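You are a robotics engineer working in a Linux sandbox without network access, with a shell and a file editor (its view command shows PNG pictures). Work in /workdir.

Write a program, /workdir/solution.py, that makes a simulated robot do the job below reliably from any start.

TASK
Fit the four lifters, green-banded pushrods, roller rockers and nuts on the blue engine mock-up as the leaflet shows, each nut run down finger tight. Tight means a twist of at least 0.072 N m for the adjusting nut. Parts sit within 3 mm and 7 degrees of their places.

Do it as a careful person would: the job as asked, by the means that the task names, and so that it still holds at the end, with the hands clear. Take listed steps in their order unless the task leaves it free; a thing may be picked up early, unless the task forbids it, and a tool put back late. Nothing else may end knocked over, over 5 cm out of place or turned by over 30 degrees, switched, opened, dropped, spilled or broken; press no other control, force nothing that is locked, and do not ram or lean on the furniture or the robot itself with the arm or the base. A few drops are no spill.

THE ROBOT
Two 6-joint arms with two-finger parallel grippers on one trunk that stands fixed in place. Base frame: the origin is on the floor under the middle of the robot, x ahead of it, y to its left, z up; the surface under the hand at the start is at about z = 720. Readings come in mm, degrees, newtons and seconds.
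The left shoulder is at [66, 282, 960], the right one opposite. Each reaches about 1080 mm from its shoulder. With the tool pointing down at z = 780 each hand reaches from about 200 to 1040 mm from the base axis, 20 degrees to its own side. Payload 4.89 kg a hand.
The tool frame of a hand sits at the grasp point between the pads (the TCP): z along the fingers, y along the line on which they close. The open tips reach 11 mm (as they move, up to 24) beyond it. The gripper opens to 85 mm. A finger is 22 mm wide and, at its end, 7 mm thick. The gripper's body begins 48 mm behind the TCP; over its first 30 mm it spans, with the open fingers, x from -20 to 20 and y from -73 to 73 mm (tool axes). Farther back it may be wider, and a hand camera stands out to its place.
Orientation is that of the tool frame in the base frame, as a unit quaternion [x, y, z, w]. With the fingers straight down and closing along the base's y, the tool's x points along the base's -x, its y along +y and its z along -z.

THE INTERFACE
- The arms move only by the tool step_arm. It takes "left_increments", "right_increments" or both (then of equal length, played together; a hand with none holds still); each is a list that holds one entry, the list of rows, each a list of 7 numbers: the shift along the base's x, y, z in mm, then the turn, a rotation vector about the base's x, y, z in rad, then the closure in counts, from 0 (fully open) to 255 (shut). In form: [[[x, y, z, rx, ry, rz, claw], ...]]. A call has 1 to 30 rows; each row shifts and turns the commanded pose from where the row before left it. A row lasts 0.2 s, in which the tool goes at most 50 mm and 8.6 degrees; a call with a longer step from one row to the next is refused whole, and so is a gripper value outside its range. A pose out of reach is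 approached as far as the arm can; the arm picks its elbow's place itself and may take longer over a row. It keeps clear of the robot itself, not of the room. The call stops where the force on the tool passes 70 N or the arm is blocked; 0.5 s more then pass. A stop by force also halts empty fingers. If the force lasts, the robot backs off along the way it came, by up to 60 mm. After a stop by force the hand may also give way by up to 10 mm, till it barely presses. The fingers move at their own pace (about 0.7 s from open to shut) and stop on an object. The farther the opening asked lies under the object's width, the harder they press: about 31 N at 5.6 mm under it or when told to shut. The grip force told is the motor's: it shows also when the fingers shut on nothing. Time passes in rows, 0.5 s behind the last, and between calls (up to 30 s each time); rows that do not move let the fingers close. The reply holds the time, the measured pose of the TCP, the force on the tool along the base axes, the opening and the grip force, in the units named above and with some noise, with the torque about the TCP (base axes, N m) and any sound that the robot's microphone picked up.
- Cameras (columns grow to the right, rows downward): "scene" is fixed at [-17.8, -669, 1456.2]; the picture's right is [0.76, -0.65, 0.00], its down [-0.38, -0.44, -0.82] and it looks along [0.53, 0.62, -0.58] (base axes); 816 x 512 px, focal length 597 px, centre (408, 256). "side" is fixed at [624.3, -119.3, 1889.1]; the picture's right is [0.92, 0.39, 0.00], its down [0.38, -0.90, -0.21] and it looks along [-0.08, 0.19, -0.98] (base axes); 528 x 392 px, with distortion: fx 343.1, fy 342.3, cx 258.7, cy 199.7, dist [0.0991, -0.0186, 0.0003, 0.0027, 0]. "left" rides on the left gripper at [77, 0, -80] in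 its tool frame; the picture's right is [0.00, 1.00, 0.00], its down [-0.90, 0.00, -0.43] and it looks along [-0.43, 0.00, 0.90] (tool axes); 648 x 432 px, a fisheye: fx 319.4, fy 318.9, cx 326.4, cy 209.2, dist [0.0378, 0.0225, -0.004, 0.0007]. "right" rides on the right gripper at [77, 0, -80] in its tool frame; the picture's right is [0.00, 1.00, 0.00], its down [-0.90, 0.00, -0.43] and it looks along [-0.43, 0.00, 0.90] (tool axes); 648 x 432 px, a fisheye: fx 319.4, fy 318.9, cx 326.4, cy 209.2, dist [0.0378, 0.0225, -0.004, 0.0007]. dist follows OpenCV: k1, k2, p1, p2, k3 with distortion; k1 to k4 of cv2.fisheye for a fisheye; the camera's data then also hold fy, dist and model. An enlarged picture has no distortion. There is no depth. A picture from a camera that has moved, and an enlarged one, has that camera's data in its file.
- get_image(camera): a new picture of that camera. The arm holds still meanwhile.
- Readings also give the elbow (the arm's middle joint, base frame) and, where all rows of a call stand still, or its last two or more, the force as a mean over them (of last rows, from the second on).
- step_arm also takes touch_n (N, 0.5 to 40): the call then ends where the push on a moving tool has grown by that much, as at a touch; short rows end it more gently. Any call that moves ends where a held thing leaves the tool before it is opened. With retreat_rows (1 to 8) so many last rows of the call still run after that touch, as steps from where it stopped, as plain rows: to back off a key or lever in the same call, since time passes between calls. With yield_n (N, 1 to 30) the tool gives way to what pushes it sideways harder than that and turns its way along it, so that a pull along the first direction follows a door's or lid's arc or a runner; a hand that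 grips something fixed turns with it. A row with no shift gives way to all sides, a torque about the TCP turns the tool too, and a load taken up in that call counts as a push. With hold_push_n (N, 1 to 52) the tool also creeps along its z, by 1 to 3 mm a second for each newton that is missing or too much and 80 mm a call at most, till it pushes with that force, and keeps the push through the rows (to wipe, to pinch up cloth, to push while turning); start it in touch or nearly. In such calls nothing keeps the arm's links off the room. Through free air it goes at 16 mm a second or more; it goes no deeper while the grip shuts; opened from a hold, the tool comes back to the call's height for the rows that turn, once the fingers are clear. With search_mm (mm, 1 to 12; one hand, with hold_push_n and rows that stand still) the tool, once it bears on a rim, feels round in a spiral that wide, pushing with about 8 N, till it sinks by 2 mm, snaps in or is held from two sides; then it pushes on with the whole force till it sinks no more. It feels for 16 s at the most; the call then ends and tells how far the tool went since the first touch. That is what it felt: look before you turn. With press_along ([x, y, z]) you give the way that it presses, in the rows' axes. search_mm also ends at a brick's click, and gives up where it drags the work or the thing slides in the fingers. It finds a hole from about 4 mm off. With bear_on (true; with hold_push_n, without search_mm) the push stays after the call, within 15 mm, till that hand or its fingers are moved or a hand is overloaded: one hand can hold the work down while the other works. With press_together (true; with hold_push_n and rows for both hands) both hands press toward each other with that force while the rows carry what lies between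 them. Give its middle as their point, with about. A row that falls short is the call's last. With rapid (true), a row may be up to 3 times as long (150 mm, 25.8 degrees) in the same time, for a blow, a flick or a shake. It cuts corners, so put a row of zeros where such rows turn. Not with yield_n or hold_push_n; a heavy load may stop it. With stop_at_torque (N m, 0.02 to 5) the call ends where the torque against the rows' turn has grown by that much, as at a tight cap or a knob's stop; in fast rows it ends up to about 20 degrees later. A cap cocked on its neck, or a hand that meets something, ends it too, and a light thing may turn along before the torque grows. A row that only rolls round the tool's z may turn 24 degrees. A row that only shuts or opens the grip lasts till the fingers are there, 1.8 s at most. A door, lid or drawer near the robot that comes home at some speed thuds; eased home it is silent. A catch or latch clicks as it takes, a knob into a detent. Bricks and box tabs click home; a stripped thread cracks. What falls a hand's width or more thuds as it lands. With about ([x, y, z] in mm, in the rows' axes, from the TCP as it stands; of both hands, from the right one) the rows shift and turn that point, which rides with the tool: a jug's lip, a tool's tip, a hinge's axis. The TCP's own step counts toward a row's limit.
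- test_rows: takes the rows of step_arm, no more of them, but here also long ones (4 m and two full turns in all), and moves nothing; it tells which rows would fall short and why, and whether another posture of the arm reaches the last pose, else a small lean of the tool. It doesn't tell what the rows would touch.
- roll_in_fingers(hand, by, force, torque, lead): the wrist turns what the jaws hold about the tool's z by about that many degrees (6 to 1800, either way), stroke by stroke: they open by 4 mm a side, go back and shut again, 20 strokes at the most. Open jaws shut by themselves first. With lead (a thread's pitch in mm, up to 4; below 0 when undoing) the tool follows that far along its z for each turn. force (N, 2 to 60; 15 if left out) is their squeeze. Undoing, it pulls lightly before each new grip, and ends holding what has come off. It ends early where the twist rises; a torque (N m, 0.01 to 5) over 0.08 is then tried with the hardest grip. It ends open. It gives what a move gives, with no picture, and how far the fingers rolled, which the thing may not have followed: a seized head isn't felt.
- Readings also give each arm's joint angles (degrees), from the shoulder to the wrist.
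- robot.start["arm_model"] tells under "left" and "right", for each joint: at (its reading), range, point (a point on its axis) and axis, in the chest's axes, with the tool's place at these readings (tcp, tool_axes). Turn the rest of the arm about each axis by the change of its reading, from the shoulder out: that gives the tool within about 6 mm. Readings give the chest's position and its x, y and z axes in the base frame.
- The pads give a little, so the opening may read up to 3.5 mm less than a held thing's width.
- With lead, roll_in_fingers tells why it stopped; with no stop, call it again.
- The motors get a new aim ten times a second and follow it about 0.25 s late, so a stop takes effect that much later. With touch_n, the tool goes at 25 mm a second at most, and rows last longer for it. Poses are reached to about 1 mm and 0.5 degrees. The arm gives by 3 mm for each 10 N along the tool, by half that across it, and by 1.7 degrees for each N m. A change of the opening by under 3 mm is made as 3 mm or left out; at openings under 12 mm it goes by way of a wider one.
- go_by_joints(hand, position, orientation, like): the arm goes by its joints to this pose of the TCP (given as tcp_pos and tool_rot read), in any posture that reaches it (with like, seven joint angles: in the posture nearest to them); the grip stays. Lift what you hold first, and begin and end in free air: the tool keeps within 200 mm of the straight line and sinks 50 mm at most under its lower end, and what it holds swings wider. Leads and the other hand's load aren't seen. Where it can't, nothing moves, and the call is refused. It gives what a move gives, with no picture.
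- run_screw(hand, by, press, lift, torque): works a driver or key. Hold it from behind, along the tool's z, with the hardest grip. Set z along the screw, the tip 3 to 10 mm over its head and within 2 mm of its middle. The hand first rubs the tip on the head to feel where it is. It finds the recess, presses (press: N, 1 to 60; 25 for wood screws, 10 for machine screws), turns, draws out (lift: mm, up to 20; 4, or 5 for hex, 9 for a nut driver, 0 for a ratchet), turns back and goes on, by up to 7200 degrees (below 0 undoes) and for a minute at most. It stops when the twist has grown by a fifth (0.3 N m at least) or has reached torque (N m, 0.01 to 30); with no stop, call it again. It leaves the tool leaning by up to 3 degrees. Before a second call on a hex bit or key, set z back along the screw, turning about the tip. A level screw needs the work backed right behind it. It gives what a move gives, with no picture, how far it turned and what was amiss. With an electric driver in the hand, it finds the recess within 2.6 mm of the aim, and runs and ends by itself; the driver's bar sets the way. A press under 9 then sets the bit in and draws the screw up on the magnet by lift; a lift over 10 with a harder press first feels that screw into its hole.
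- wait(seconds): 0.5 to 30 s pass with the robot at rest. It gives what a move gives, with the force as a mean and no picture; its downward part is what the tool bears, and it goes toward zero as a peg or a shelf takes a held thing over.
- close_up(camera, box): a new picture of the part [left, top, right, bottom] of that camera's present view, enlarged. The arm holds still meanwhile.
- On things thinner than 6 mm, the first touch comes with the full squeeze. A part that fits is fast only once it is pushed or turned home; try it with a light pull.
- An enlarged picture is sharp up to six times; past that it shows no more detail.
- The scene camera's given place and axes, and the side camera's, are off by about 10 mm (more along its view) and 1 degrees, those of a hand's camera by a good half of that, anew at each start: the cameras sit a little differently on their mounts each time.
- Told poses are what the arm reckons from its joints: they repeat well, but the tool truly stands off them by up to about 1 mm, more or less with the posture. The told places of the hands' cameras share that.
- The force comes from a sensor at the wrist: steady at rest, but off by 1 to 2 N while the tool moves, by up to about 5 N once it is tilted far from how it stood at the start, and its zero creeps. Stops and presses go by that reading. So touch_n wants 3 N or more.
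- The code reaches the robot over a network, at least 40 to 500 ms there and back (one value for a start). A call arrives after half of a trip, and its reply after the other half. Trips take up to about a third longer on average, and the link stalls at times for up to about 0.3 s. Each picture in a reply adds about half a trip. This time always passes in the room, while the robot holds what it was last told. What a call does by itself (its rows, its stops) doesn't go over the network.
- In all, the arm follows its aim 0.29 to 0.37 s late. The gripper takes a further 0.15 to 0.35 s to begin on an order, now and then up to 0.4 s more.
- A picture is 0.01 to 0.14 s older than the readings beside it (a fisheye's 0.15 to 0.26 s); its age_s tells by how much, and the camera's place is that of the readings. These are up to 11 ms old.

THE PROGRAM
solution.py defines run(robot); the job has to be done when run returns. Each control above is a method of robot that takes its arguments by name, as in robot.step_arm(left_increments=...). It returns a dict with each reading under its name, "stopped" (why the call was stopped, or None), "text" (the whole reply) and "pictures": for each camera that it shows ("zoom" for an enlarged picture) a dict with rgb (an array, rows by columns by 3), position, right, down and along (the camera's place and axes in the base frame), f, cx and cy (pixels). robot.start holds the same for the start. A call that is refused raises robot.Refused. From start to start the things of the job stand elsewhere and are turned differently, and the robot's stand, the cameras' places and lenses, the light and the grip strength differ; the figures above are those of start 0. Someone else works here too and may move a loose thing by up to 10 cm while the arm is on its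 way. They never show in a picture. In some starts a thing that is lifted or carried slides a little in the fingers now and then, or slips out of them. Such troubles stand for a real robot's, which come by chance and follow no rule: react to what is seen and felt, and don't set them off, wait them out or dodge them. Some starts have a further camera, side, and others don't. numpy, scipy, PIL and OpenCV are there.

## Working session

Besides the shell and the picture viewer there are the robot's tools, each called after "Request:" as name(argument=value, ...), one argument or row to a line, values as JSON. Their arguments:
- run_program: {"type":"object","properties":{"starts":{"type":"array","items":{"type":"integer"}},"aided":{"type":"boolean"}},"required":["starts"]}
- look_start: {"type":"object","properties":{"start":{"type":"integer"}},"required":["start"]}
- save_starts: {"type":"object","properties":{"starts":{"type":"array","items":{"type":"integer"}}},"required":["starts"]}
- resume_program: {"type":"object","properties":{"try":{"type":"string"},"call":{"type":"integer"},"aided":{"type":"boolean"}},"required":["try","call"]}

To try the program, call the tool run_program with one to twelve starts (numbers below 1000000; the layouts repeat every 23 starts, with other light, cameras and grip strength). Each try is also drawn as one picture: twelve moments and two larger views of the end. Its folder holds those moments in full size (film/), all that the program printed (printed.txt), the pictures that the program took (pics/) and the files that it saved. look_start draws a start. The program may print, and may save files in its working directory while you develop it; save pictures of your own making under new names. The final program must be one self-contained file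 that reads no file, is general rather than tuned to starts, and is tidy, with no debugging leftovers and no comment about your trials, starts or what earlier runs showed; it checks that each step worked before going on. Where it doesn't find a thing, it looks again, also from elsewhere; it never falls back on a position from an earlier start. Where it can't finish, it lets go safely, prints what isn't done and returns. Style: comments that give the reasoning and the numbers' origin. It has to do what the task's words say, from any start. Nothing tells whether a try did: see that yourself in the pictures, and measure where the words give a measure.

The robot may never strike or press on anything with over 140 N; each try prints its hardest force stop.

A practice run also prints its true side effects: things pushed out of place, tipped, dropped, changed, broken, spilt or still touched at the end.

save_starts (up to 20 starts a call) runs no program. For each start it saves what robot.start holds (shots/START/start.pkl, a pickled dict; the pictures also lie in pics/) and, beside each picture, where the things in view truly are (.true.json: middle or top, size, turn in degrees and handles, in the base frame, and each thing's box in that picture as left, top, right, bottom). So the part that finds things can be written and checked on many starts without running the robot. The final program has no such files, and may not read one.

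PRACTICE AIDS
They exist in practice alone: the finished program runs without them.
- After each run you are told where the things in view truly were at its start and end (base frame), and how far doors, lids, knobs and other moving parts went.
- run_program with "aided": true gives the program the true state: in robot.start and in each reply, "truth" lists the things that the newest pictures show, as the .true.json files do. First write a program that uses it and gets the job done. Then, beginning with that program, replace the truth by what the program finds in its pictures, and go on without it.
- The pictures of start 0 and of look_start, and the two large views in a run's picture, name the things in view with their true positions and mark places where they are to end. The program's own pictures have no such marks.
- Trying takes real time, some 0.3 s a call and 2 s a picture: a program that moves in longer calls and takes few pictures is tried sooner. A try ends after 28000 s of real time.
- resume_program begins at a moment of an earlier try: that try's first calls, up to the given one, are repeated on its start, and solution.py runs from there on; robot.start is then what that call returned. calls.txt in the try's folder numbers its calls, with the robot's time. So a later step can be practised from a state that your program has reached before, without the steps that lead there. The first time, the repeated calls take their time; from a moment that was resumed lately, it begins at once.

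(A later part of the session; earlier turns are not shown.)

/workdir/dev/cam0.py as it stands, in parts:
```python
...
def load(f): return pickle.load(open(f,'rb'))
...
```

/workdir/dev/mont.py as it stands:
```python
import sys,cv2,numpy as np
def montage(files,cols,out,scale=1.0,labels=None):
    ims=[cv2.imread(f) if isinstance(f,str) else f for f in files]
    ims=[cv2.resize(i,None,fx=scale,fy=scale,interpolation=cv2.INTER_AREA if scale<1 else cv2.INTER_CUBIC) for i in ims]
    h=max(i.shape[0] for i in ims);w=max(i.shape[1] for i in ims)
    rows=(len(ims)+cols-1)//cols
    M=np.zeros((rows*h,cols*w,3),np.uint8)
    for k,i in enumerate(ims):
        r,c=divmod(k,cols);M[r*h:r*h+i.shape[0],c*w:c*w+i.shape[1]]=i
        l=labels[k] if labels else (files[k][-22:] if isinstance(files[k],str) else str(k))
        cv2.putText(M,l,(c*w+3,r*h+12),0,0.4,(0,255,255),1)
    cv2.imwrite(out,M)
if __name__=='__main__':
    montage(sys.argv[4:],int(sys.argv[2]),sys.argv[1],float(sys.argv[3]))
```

View /workdir/tmp/a.png

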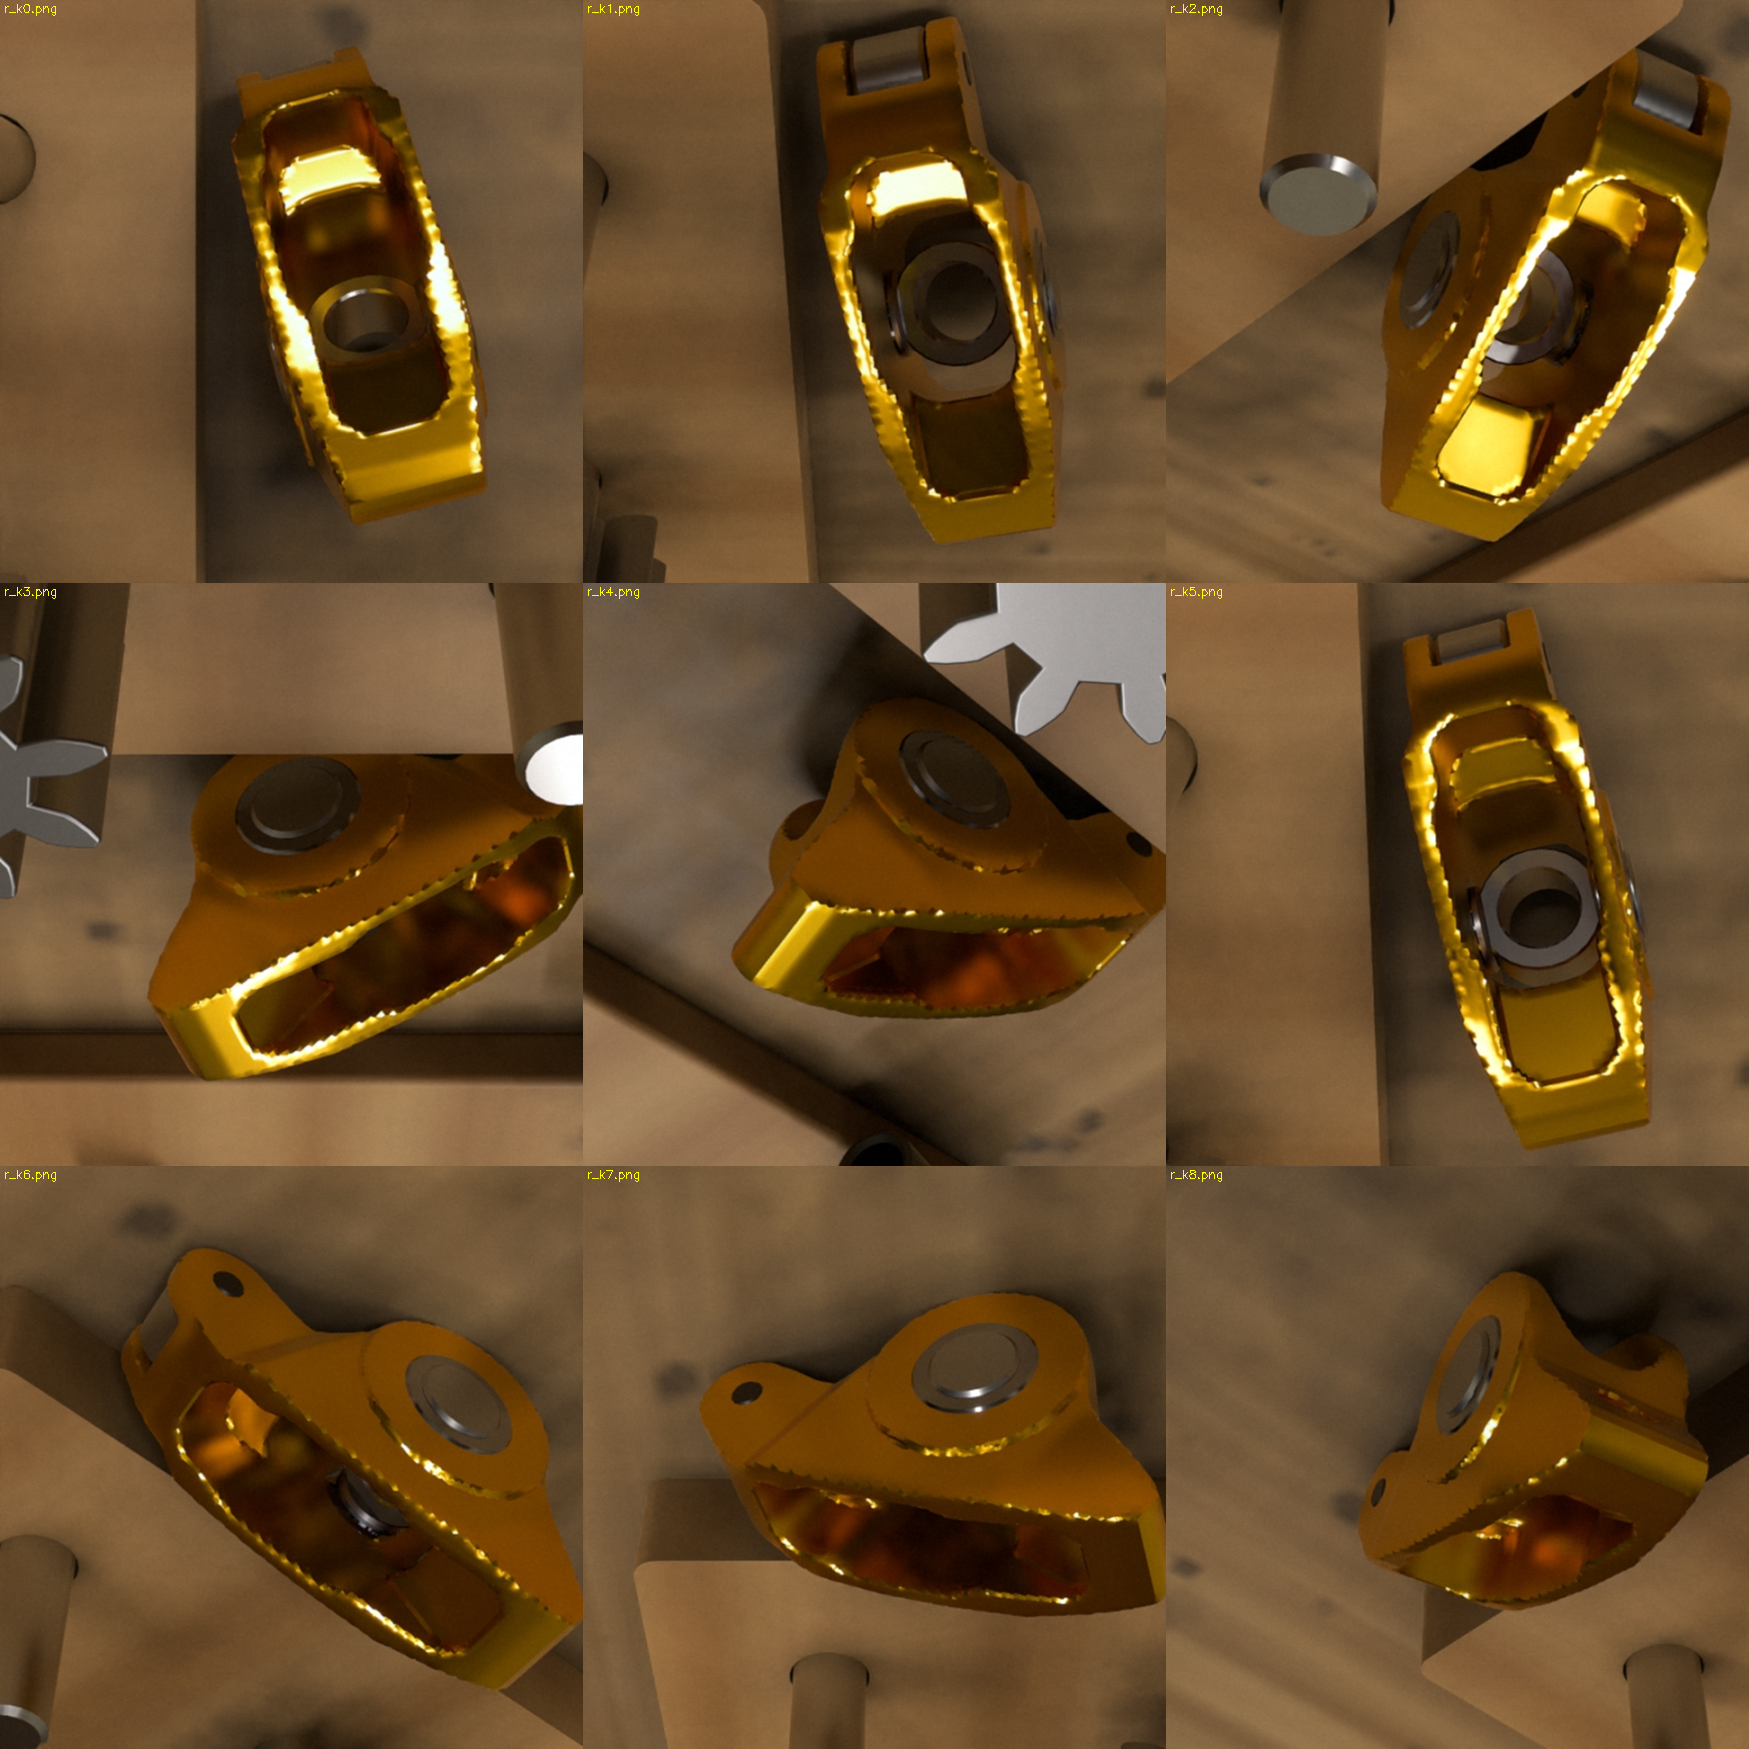

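View /workdir/tmp/b.png

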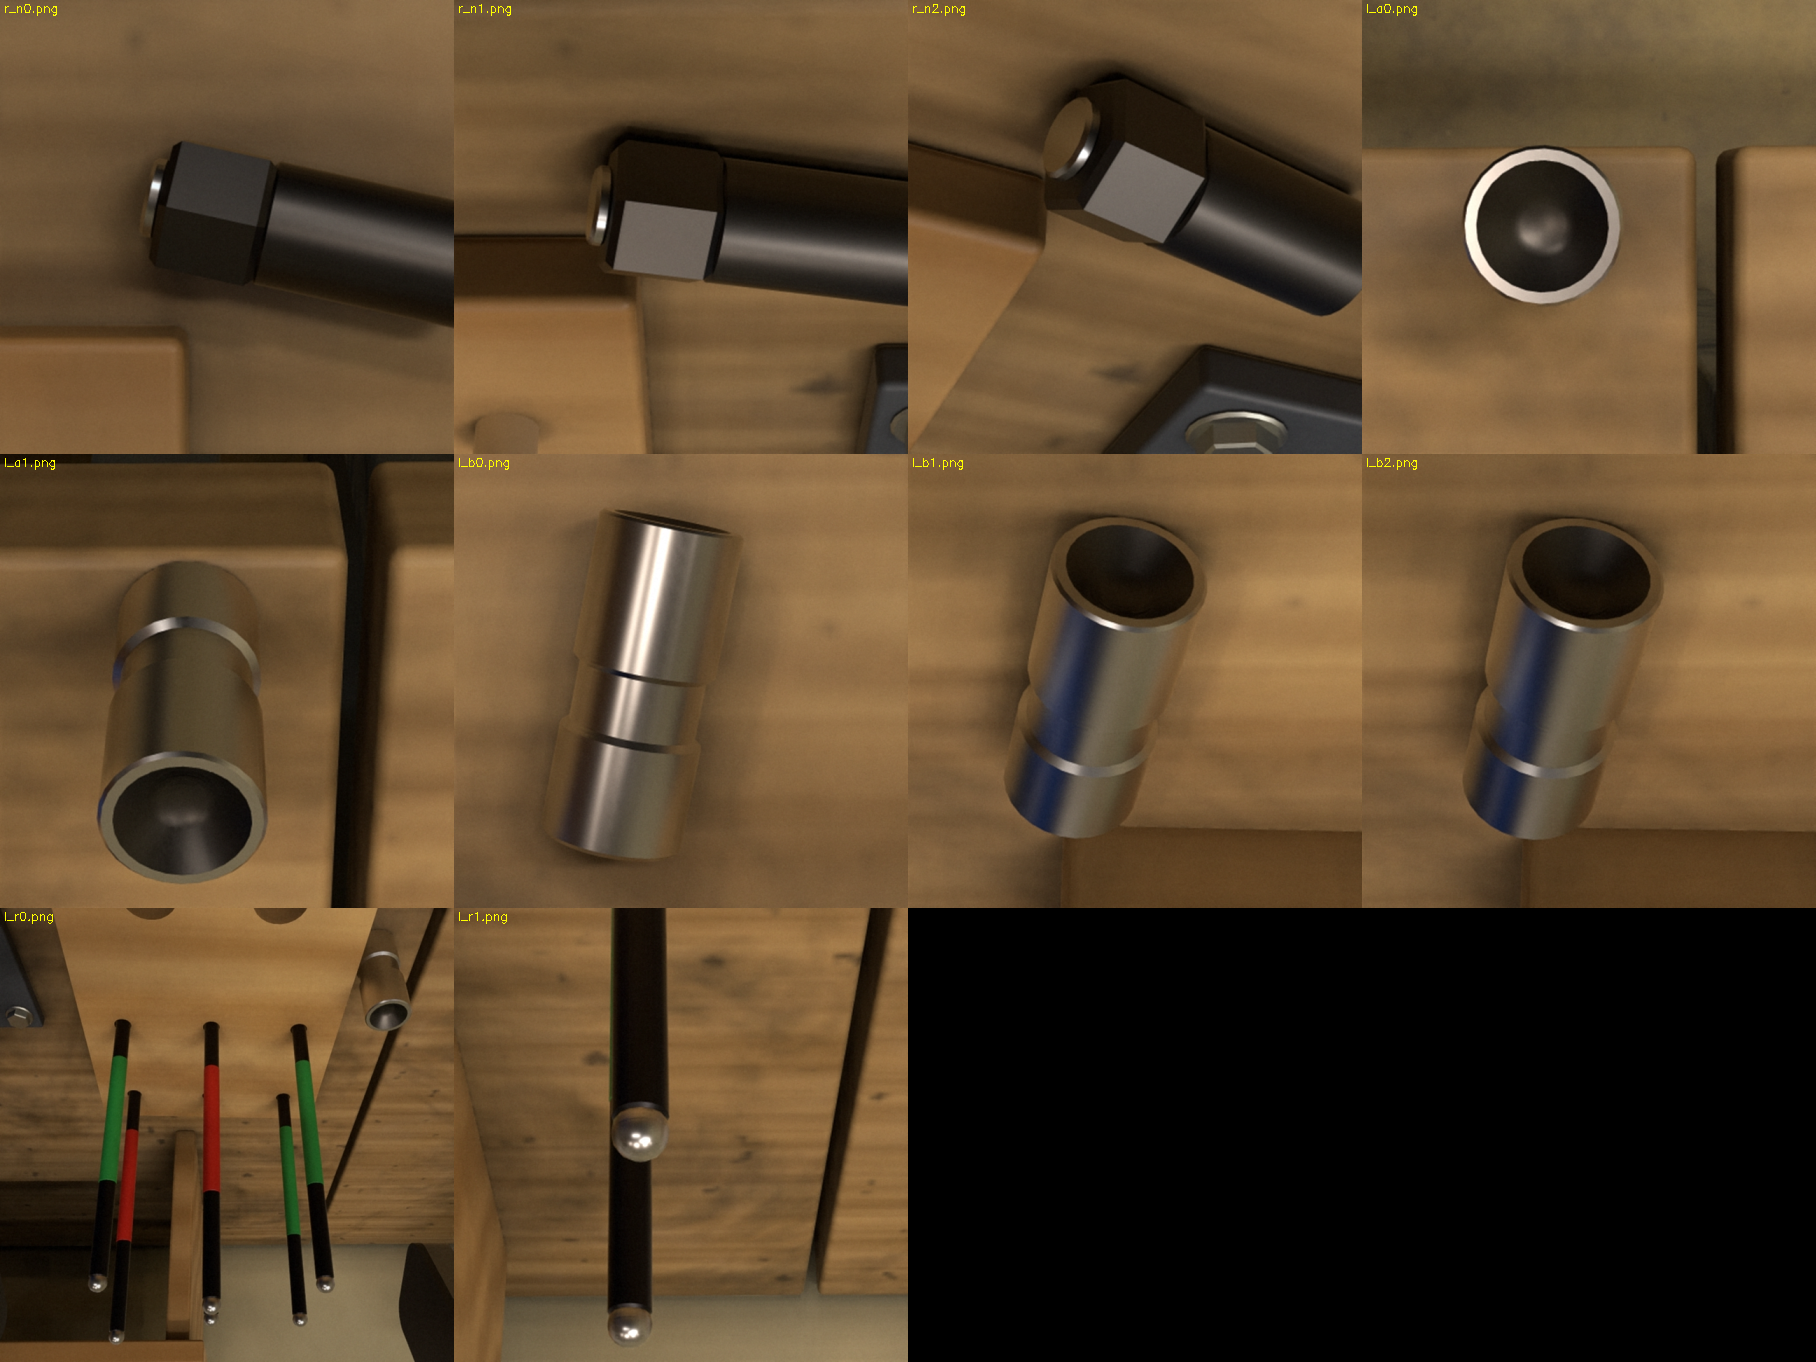

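```bash
cd /workdir; cd runs/005_start0; python3 ../../dev/mont.py ../../tmp/a.png 4 0.75 r_e?.png r_e10.png;  python3 ../../dev/mont.py ../../tmp/b.png 4 0.72 r_sz??.png; python3 -c "
import pickle
for n in ['l_b1','l_b2']:
    p=pickle.load(open(n+'.pkl','rb'));print({k:v for k,v in p['read'].items() if k!='truth'})"
```

```text
{'stopped': None, 'clock': 118.7, 'left_tcp_pos': [337.2, 212.2, 825.7], 'left_tool_rot': [0.0, 0.978, -0.001, 0.208], 'left_ft_force': [0.5, -0.1, -0.3], 'left_ft_torque': [0.03, 0.08, -0.01], 'left_finger_gap': 85.3, 'left_gripper_force': 0.1, 'left_joint angles': [19.8, 4.6, 0.0, 158.8, 186.2, 97.7, 18.2], 'left_elbow': [89.0, 401.8, 1383.9], 'left hand out of reach, approached as far as the arm can': "row 6 (row 6: the arm would meet the robot's body; short by 11.0 mm and 6.0 degrees)", 'right_tcp_pos': [344.0, -161.3, 806.4], 'right_tool_rot': [-0.201, 0.946, 0.052, 0.248], 'right_ft_force': [-0.5, 0.2, -0.4], 'right_ft_torque': [-0.04, -0.13, 0.0], 'right_finger_gap': 85.3, 'right_gripper_force': 0.1, 'right_joint angles': [21.0, 19.7, 0.0, 159.1, 208.2, 88.6, -2.6], 'right_elbow': [191.3, -362.0, 1360.0], "left joints allow a turn about the tool's z of": [190.0, -150.0], 'chest position': [0.2, 0.0, 960.0], 'chest axes': [[1.0, 0.0001, 0.0], [-0.0001, 1.0, 0.0], [0.0, 0.0, 1.0]]}
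{'stopped': None, 'clock': 120.2, 'left_tcp_pos': [337.4, 212.2, 825.5], 'left_tool_rot': [0.005, 0.978, -0.003, 0.207], 'left_ft_force': [0.3, 0.1, -0.5], 'left_ft_torque': [0.0, 0.04, -0.03], 'left_finger_gap': 85.3, 'left_gripper_force': 0.0, 'left_joint angles': [19.6, 4.5, 0.0, 158.8, 186.2, 97.4, 17.5], 'left_elbow': [89.0, 401.8, 1383.9], 'left hand out of reach, approached as far as the arm can': "row 1 (row 1: the arm would meet the robot's body; short by 7.0 mm and 7.0 degrees)", 'right_tcp_pos': [344.0, -161.4, 806.3], 'right_tool_rot': [-0.201, 0.946, 0.052, 0.248], 'right_ft_force': [-0.5, 0.0, -0.4], 'right_ft_torque': [0.0, -0.13, 0.01], 'right_finger_gap': 85.3, 'right_gripper_force': 0.1, 'right_joint angles': [21.0, 19.7, 0.0, 159.1, 208.2, 88.6, -2.6], 'right_elbow': [191.3, -362.0, 1360.0], "left joints allow a turn about the tool's z of": [190.0, -150.0], 'chest position': [0.2, 0.0, 960.0], 'chest axes': [[1.0, 0.0, 0.0], [0.0, 1.0, 0.0], [0.0, 0.0, 1.0]]}
```

View /workdir/tmp/a.png

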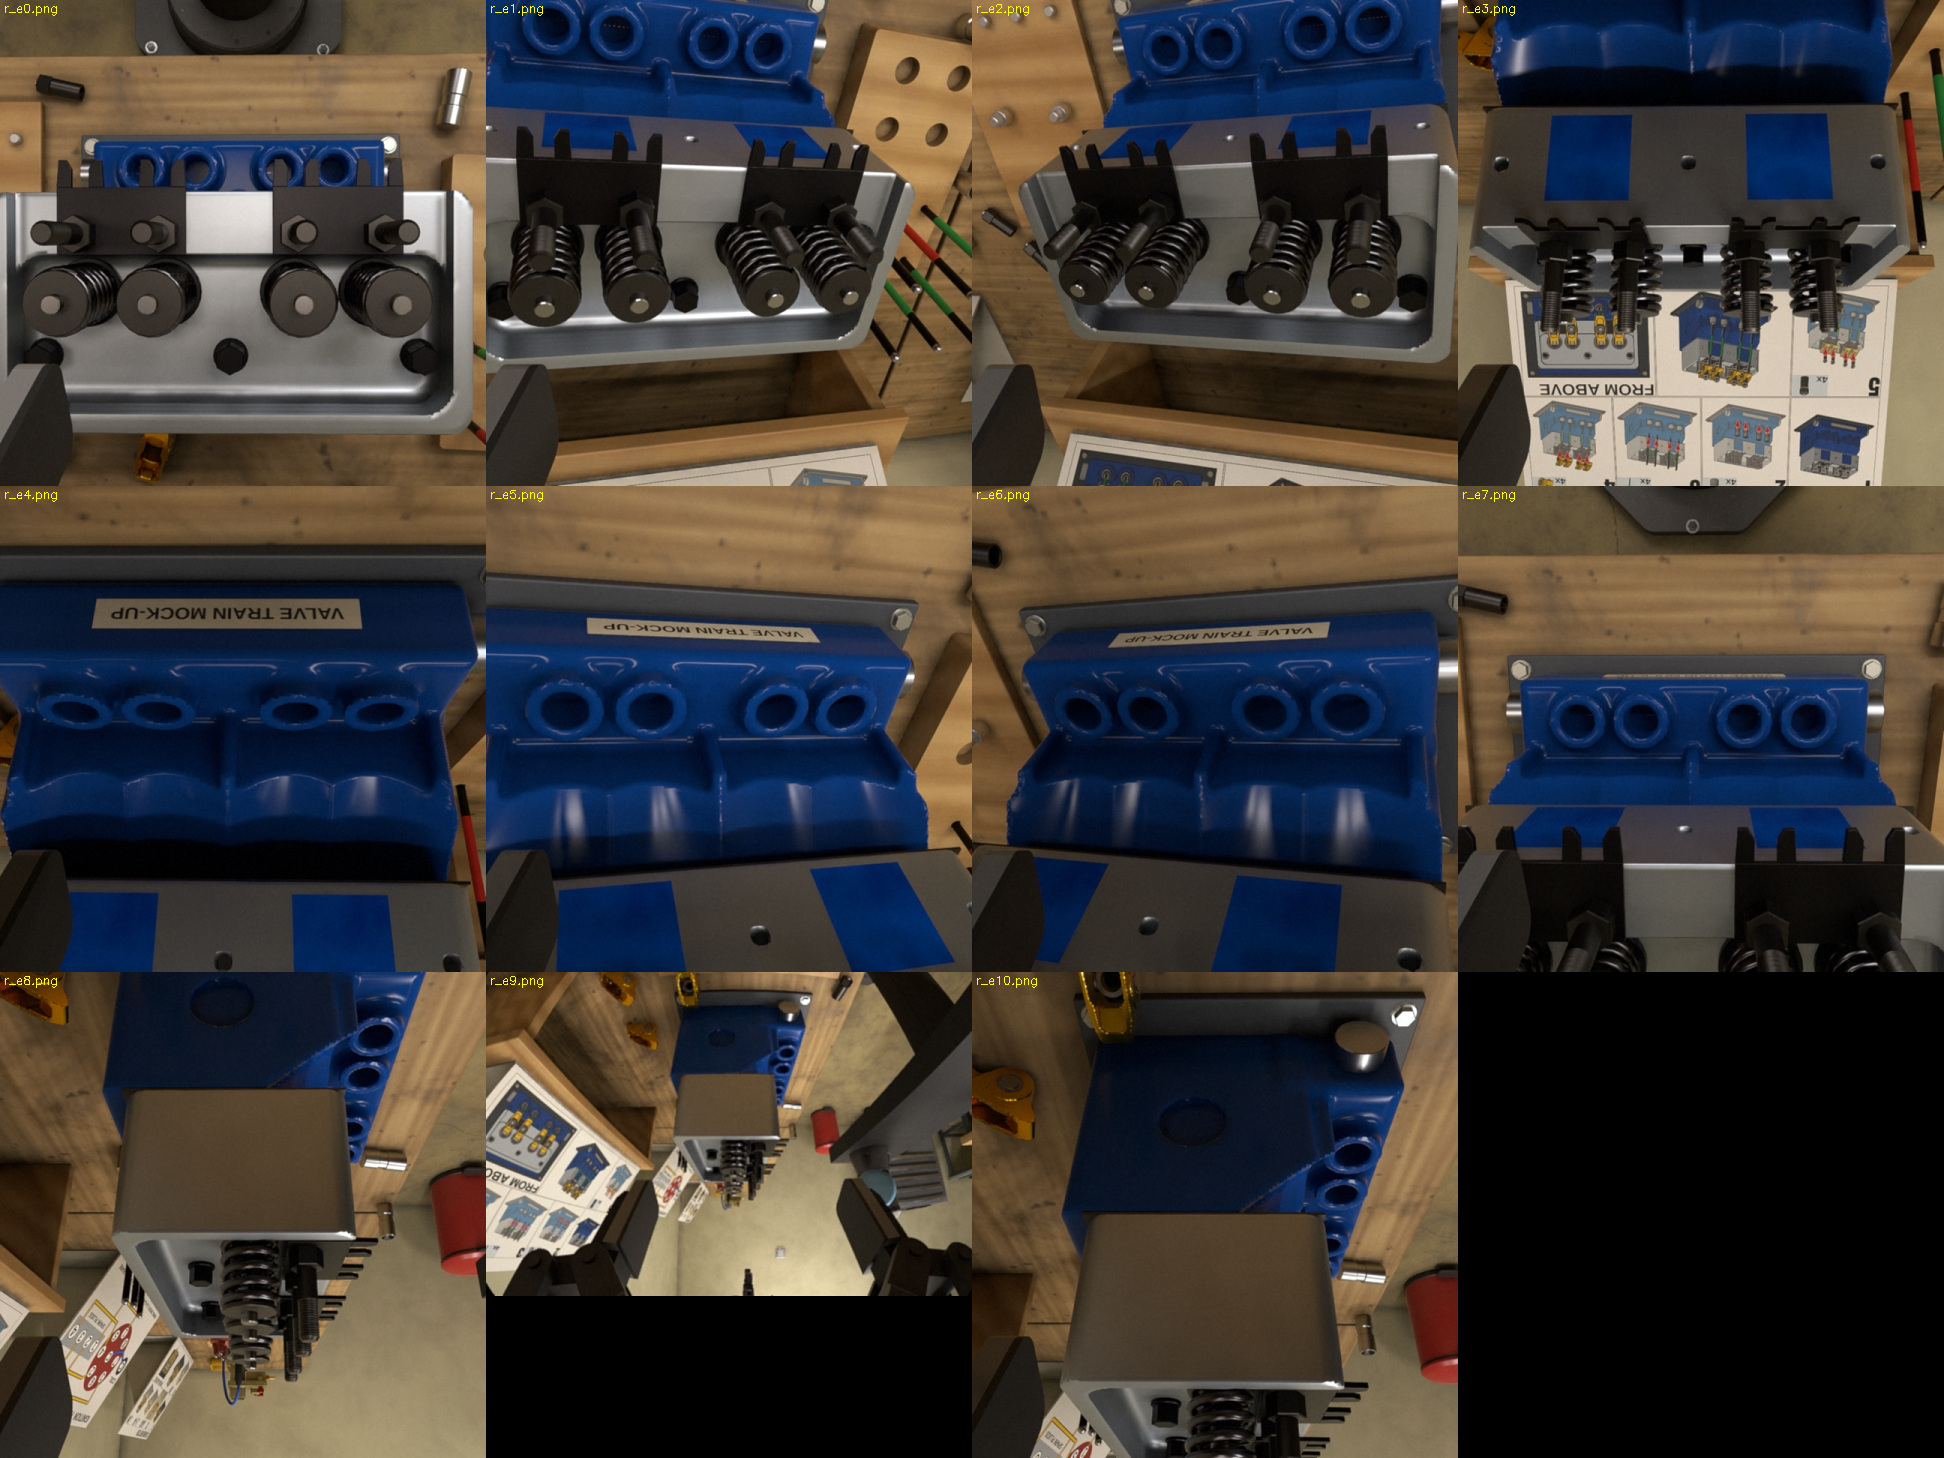

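View /workdir/tmp/b.png

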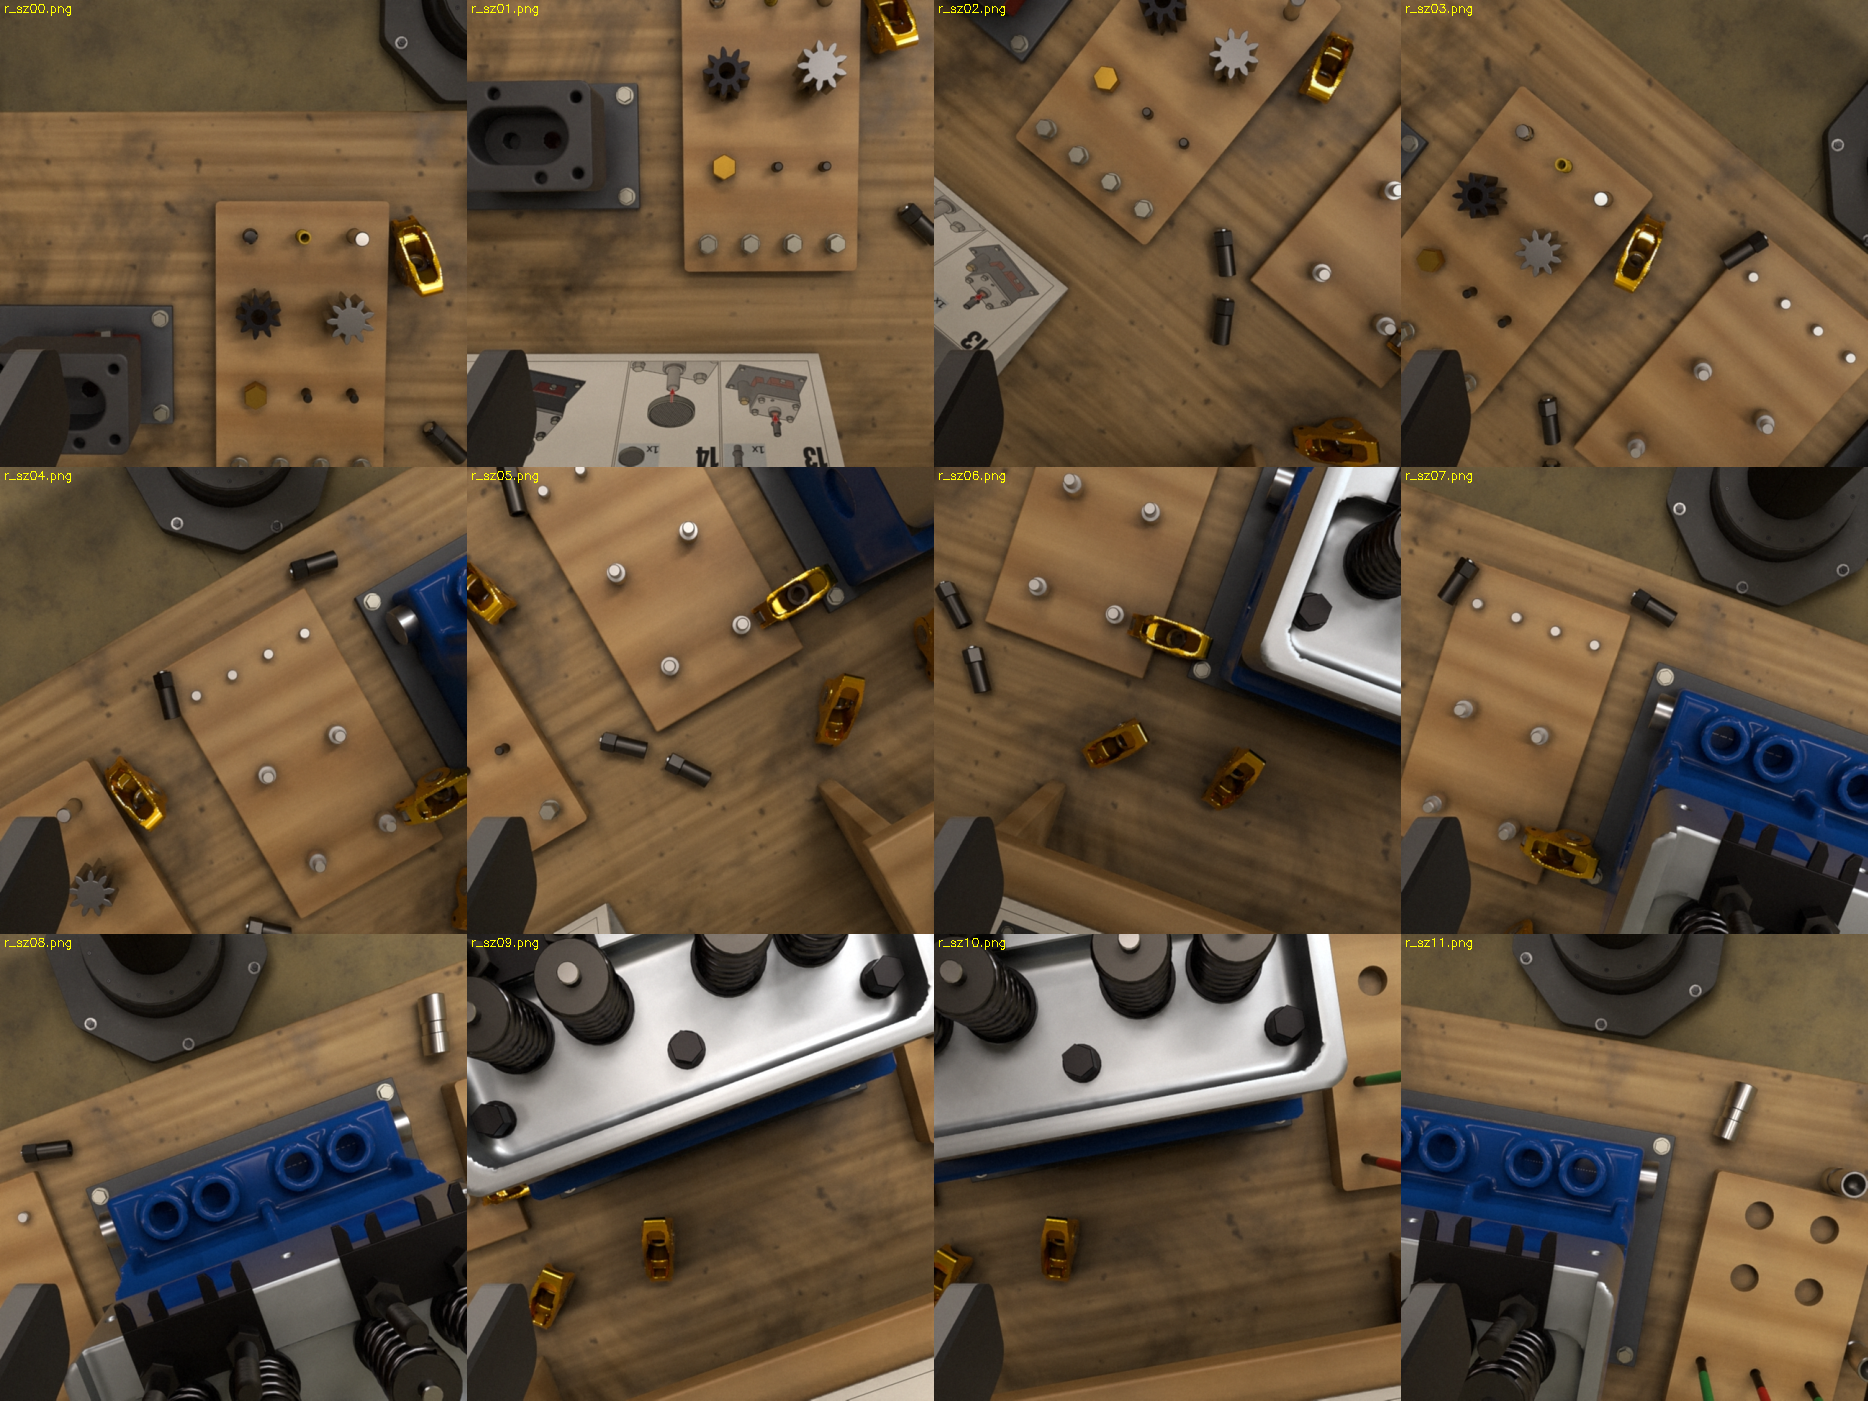

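```bash
cd /workdir; cat > dev/ba0.py <<'E'
import sys,glob,pickle,time;sys.path.insert(0,'dev')
import numpy as np,cv2
from scipy.spatial.transform import Rotation as Rot
from scipy.optimize import least_squares
d='runs/005_start0/'
fs=sorted(glob.glob(d+'r_sz*.pkl'))+sorted(glob.glob(d+'r_e*.pkl'))+sorted(glob.glob(d+'r_s[0-9]*.pkl'))
P=[pickle.load(open(f,'rb')) for f in fs]
sift=cv2.SIFT_create(2500,contrastThreshold=0.012)
def loc(p,uv):
    if p.get('model')=='fisheye':
        K=np.array([[p['f'],0,p['cx']],[0,p['fy'],p['cy']],[0,0,1]])
        xy=cv2.fisheye.undistortPoints(uv[None].astype(float),K,np.array(p['dist']))[0]
    else: xy=(uv-[p['cx'],p['cy']])/p['f']
    r=np.c_[xy,np.ones(len(xy))];return r/np.linalg.norm(r,axis=1)[:,None]
for p in P:
    k,p['des']=sift.detectAndCompute(cv2.cvtColor(p['rgb'],cv2.COLOR_RGB2GRAY),None)
    p['uv']=np.array([q.pt for q in k])-0.25;p['r']=loc(p,p['uv'])
    u,_,vt=np.linalg.svd(np.array([p['right'],p['down'],p['along']]).T);p['R']=u@vt
bf=cv2.BFMatcher();M=[]
for i in range(len(P)):
  for j in range(i):
    a,b=P[i],P[j]
    B=b['position']-a['position']
    if np.linalg.norm(B)<30: continue
    m=[(x.queryIdx,x.trainIdx) for x,y in bf.knnMatch(a['des'],b['des'],k=2) if x.distance<0.72*y.distance]
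    if len(m)<8: continue
    m=np.array(m);ra=a['r'][m[:,0]]@a['R'].T;rb=b['r'][m[:,1]]@b['R'].T
    n=np.cross(ra,rb);s=np.linalg.norm(n,axis=1);g=n@B/s
    t=np.einsum('ij,ij->i',np.cross(B,rb),n)/s**2;X=a['position']+ra*t[:,None]
    ok=(abs(g)<15)&(X[:,2]>690)&(X[:,2]<1010)&(t>160)&(s>0.1)&(t<800)
    if ok.sum()>=8:
        M+=[(i,j,x,y) for x,y in m[ok]]
M=np.array(M);print(len(M))
pickle.dump((fs,P,M),open('tmp/ba0.pkl','wb'))
E
time python3 dev/ba0.py; cat > dev/ba1.py <<'E'
import pickle,numpy as np,cv2
from scipy.spatial.transform import Rotation as Rot
from scipy.optimize import least_squares
np.set_printoptions(precision=2,suppress=True,linewidth=150)
fs,P,M0=pickle.load(open('tmp/ba0.pkl','rb'))
R=np.array([p['R'] for p in P]);C=np.array([p['position'] for p in P])
fish=np.array([p.get('model')=='fisheye' for p in P])
for name,sel in (('zoom',~fish[M0[:,0]]&~fish[M0[:,1]]),('fish',fish[M0[:,0]]&fish[M0[:,1]]),('all',M0[:,0]>=0)):
    M=M0[sel]
    la=np.array([P[i]['r'][x] for i,j,x,y in M]);lb=np.array([P[j]['r'][y] for i,j,x,y in M])
    def f(x,full=False):
        Rc=R@Rot.from_rotvec(np.radians(x[:3])).as_matrix();Cc=C+R@x[3:6]
        ra=np.einsum('nij,nj->ni',Rc[M[:,0]],la);rb=np.einsum('nij,nj->ni',Rc[M[:,1]],lb);B=Cc[M[:,1]]-Cc[M[:,0]]
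        n=np.cross(ra,rb);s=np.linalg.norm(n,axis=1);g=(n*B).sum(1)/s
        if full:
            t=(np.cross(B,rb)*n).sum(1)/s**2;return g,Cc[M[:,0]]+ra*t[:,None]
        return g
    x=np.zeros(6)
    for sc in (3,1,.4): x=least_squares(f,x,loss='cauchy',f_scale=sc).x
    g,X=f(x,True);print(name,len(M),x,'med',np.median(abs(f(0*x))),np.median(abs(g)))
    t=(abs(g)<.6)&(abs(X[:,2]-720)<6);print(' table',t.sum(),np.percentile(X[t,2],[16,50,84]))
    if name=='zoom':
      for i,j in sorted(set(map(tuple,M[:,:2]))):
        k=(M[:,0]==i)&(M[:,1]==j)
        if k.sum()>25: print('   ',fs[i][16:],fs[j][16:],k.sum(),np.percentile(g[k],[16,50,84]), np.median(X[k&t,2]).round(1) if (k&t).sum()>5 else '')
E
python3 dev/ba1.py
```

```text
10573
zoom 2264 [-0.03 -0.98  0.1  -6.21  0.52 11.98] med 4.8108905763689265 0.2901051580023454
 table 1213 [718.78 719.95 721.19]
    r_sz01.pkl r_sz00.pkl 92 [-0.5  -0.14  0.92] 719.6
    r_sz02.pkl r_sz01.pkl 137 [-0.31  0.05  0.3 ] 719.1
    r_sz03.pkl r_sz00.pkl 102 [-0.3  -0.04  0.35] 719.8
    r_sz03.pkl r_sz01.pkl 30 [-0.84 -0.2   0.44] 719.8
    r_sz03.pkl r_sz02.pkl 56 [-0.36  0.17  1.02] 720.0
    r_sz05.pkl r_sz03.pkl 31 [-1.82 -0.39  0.19] 720.1
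    r_sz05.pkl r_sz04.pkl 36 [-0.47 -0.06  0.35] 720.9
    r_sz06.pkl r_sz02.pkl 43 [-0.06  0.09  0.3 ] 720.4
    r_sz06.pkl r_sz05.pkl 94 [-0.17  0.16  0.61] 721.1
    r_sz07.pkl r_sz04.pkl 88 [-0.26  0.07  0.42] 719.2
    r_sz08.pkl r_sz07.pkl 57 [-0.24  0.16  0.53] 719.4
    r_sz09.pkl r_sz06.pkl 66 [-0.17  0.08  0.28] 719.6
    r_sz10.pkl r_sz06.pkl 46 [-0.27  0.14  0.32] 720.1
    r_sz11.pkl r_sz07.pkl 42 [-0.29  0.03  0.25] 719.9
    r_sz11.pkl r_sz08.pkl 92 [-0.45 -0.27  0.22] 720.7
    r_e0.pkl r_sz07.pkl 35 [-0.75 -0.17  0.55] 720.0
    r_e0.pkl r_sz08.pkl 84 [-0.97 -0.32  0.46] 719.2
    r_e0.pkl r_sz11.pkl 69 [-0.36  0.01  0.64] 719.4
    r_e1.pkl r_sz08.pkl 30 [-0.62  0.24  1.01] 
    r_e2.pkl r_sz11.pkl 37 [-0.28  0.09  0.72] 
    r_e2.pkl r_e1.pkl 32 [-0.19  0.42  0.79] 
    r_e6.pkl r_e5.pkl 48 [-0.34  0.27  0.65] 720.3
    r_e7.pkl r_sz07.pkl 45 [-0.36 -0.04  0.71] 721.0
    r_e7.pkl r_sz08.pkl 26 [-0.02  0.26  1.45] 
    r_e7.pkl r_sz11.pkl 67 [-0.14  0.14  0.34] 719.5
    r_e7.pkl r_e0.pkl 67 [-0.62  0.12  0.78] 720.3
    r_e7.pkl r_e1.pkl 33 [-1.06 -0.13  0.34] 
    r_e7.pkl r_e5.pkl 26 [-0.69 -0.24  0.04] 721.1
    r_e7.pkl r_e6.pkl 36 [-0.5  -0.05  1.23] 719.4
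fish 4927 [-0.01 -1.15  0.05 -4.4   1.06 13.55] med 6.0445146338257265 0.5355904799804589
 table 1496 [716.77 718.65 721.11]
all 10573 [-0.01 -1.12  0.07 -4.88  0.99 12.12] med 5.81056027671184 0.5762969297455964
 table 3440 [717.88 719.85 721.85]
real	0m19.694s
user	0m35.678s
sys	0m0.734s
```

```bash
cd /workdir; cat > dev/cam1.py <<'E'
import numpy as np, cv2, pickle
from scipy.spatial.transform import Rotation as Rot
np.set_printoptions(precision=2,suppress=True,linewidth=150)
class V:
    def __init__(s,f,x=(-0.03,-0.98,0.1,-6.21,0.52,11.98)):
        p=s.p=pickle.load(open(f,'rb')); x=np.array(x)
        u,_,vt=np.linalg.svd(np.array([p['right'],p['down'],p['along']]).T);R=u@vt
        s.R=R@Rot.from_rotvec(np.radians(x[:3])).as_matrix();s.C=p['position']+R@x[3:];s.im=np.ascontiguousarray(p['rgb'][:,:,::-1])
        s.f=p['f'];s.c=np.array([p['cx'],p['cy']])
    def proj(s,X):
        q=(np.asarray(X,float)-s.C)@s.R;return q[...,:2]/q[...,2:]*s.f+s.c
    def ray(s,u,v):
        d=s.R@np.r_[(np.array([u,v])-s.c)/s.f,1];return s.C,d/np.linalg.norm(d)
    def at(s,u,v,z,ax=2):
        o,d=s.ray(u,v);return o+d*(z-o[ax])/d[ax]
    def plane(s,o,eu,ev,w,h,res):
        U,W=np.meshgrid(np.arange(int(w/res))*res,np.arange(int(h/res))*res)
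        uv=s.proj(np.array(o)+U[...,None]*np.array(eu)+W[...,None]*np.array(ev)).astype(np.float32)
        return cv2.remap(s.im,uv[...,0],uv[...,1],cv2.INTER_CUBIC)
    def ortho(s,x0,x1,y0,y1,z,res,grid=10,g=0.7):
        im=s.plane([x0,y0,z],[0,1,0],[1,0,0],y1-y0,x1-x0,res); im=(255*(im/255.)**g).astype(np.uint8)
        return gridit(im,y0,x0,res,grid) if grid else im
def gridit(im,u0,v0,res,grid,su=1,sv=1):
    o=im.copy();h,w=im.shape[:2]
    for u in range(-2000,2000,grid):
        k=int(round((u-u0)*su/res))
        if 0<=k<w: cv2.line(o,(k,0),(k,h),(0,255,0),1);cv2.putText(im,str(u),(k-8,10),0,.33,(0,255,255),1);cv2.putText(o,str(u),(k-8,10),0,.33,(0,255,255),1)
        k=int(round((u-v0)*sv/res))
        if 0<=k<h: cv2.line(o,(0,k),(w,k),(0,255,0),1);cv2.putText(im,str(u),(0,k+3),0,.33,(0,255,255),1);cv2.putText(o,str(u),(0,k+3),0,.33,(0,255,255),1)
    return cv2.addWeighted(im,.75,o,.25,0)
def tri(rays):
    A=sum(np.eye(3)-np.outer(d,d) for o,d in rays); b=sum((np.eye(3)-np.outer(d,d))@o for o,d in rays)
    X=np.linalg.solve(A,b); return X.round(1),np.array([np.linalg.norm(np.cross(X-o,d)) for o,d in rays])
E
python3 - <<'E'
import sys;sys.path.insert(0,'dev')
from cam1 import *
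d='runs/005_start0/'
e=[V(d+f'r_e{i}.pkl') for i in range(11)]
def m(u,v):
    k=int(v//486)*4+int(u//486); return e[k].ray((u%486)/.75,(v%486)/.75)
def T(n,*pts): print(n,*tri([m(*p) for p in pts]))
T('valve2',(304,305),(775,299),(1272,297))
T('valve1',(147,305),(636,300),(1146,293))
T('valve0',(51,305),(543,303),(1077,288))
T('valve3',(399,305),(849,297),(1361,301))
T('stud2',(306,232),(793,254),(1267,253))
T('stud1',(142,233),(643,254),(1133,248))
T('bore2',(293,711),(778,707),(1265,711),(1743,721))
T('bore1',(159,711),(650,709),(1148,711),(1638,721))
T('bore0',(71,711),(563,708),(1081,711),(1576,721))
T('bore3',(384,711),(847,707),(1348,712),(1807,721))
T('platecorner',(273,187),(750,167),(1255,160),(1735,865))
T('bolt',(389,145),(902,620),(1873,668),(1405,1016))
T('hole',(691,139),(1186,131),(1688,162),(223,960),(760,935),(1148,926),(1685,829))
T('label',(360,599),(820,629),(1329,622))
T('label',(92,629),(587,632),(1108,647))
T('tape',(292,895),(810,869),(1237,877),(1746,114))
T('tape',(1746,200),(753,151),(1278,147))
T('cam end',(1362,1042),(1362,1042.1)) if 0 else 0
s=[V(d+f'r_sz{i:02d}.pkl') for i in range(12)]
def m(u,v):
    k=int(v//467)*4+int(u//467); return s[k].ray((u%467)/.72,(v%467)/.72)
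T('nutpeg',(1753,277),(196,695),(543,491),(1477,604))
T('nutpeg3',(1851,358),(305,633),(1594,645),(23,1217))
T('rockpeg',(1704,371),(268,776),(615,572),(1463,709))
T('rockpeg',(1767,425),(339,735),(689,530),(1149,511),(1538,736))
T('rockpeg',(1323,273),(319,864),(670,666),(1036,586),(1431,805))
T('shaft',(362,239),(1294,7),(1601,199),(63,816))
T('gear',(350,321),(823,66),(1234,54),(1537,253),(91,891))
T('boardcorner',(1253,280),(1577,447),(302,917),(658,730),(987,621))
T('boardcorner',(304,589),(1630,619),(36,1172))
T('rackhole',(1759,1215),(1759,1215.1)) if 0 else 0
print(tri([m(1759,1215),e[1].ray((907-486)/.75,70/.75)]))
a=np.vstack([e[0].ortho(460,540,-75,135,946,.13),e[0].ortho(500,570,-75,135,989,.13)])
cv2.imwrite('tmp/a.png',a)
E
```

```text
valve2 [548.5  54.6 984.9] [0.32 0.27 0.31]
valve1 [549.1 -14.2 982.8] [0.66 1.26 1.29]
valve0 [548.6 -56.3 982.5] [0.71 0.88 0.86]
valve3 [548.8  96.1 985. ] [0.44 0.16 0.45]
stud2 [517.9  55.8 990.9] [0.93 0.46 1.33]
stud1 [518.5 -13.6 987.6] [1.39 0.32 1.43]
bore2 [463.9  54.6 792.2] [0.87 1.78 0.19 1.2 ]
bore1 [464.8 -13.9 791.6] [0.83 0.4  0.79 1.55]
bore0 [464.3 -56.6 792. ] [0.69 0.48 0.69 0.71]
bore3 [464.3  97.6 791.8] [1.24 1.29 0.74 1.77]
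platecorner [494.2  43.3 944.6] [0.42 0.45 1.17 1.13]
bolt [422.8 135.4 639.2] [ 41.57  76.99  48.73 159.77]
hole [491.2  17.4 909. ] [ 3.73 20.5   4.09  5.4   1.67  5.22  4.7 ]
label [434.9  86.9 748.9] [2.67 2.83 0.98]
label [438.2 -44.  761.3] [0.37 0.4  0.27]
tape [495.5  53.1 875.7] [0.25 0.19 0.37 0.3 ]
tape [493.7  51.8 927. ] [0.91 1.66 1.16]
nutpeg [ 430.3 -288.6  738.4] [0.13 0.33 0.22 0.46]
nutpeg3 [ 430.2 -180.   739. ] [0.43 0.35 0.53 0.45]
rockpeg [ 520.1 -269.4  747.3] [1.11 1.18 0.69 0.48]
rockpeg [ 520.3 -199.5  748.9] [1.02 0.5  0.58 1.07 0.37]
rockpeg [ 610.3 -269.4  749.2] [0.53 0.4  0.32 0.45 0.49]
shaft [ 461.9 -429.6  763.5] [1.75 3.33 1.16 2.79]
gear [ 525.4 -439.6  777.9] [0.2  0.64 0.14 1.41 1.26]
boardcorner [ 653.3 -307.   731.2] [0.39 1.3  0.52 0.76 0.46]
boardcorner [ 397.2 -159.6  725.5] [0.57 1.18 0.61]
(array([478.3, 245.3, 750.9]), array([0.13, 0.13]))
```

```bash
cd /workdir; python3 - <<'E'
import sys;sys.path.insert(0,'dev')
from cam1 import *
d='runs/005_start0/'
e=[V(d+f'r_e{i}.pkl') for i in range(11)]
def front(v,x,y0,y1,z0,z1,res,g=.55):
    im=v.plane([x,y0,z1],[0,1,0],[0,0,-1],y1-y0,z1-z0,res); im=(255*(im/255.)**g).astype(np.uint8)
    return gridit(im,y0,z1,res,10,1,-1)
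a=np.vstack([e[0].ortho(470,535,-75,115,945,.11,g=.55),e[0].ortho(510,570,-75,115,984,.11,g=.55),front(e[3],518,-75,115,935,1000,.11)])
cv2.imwrite('tmp/a.png',a)
E
```

```text
(no output)
```

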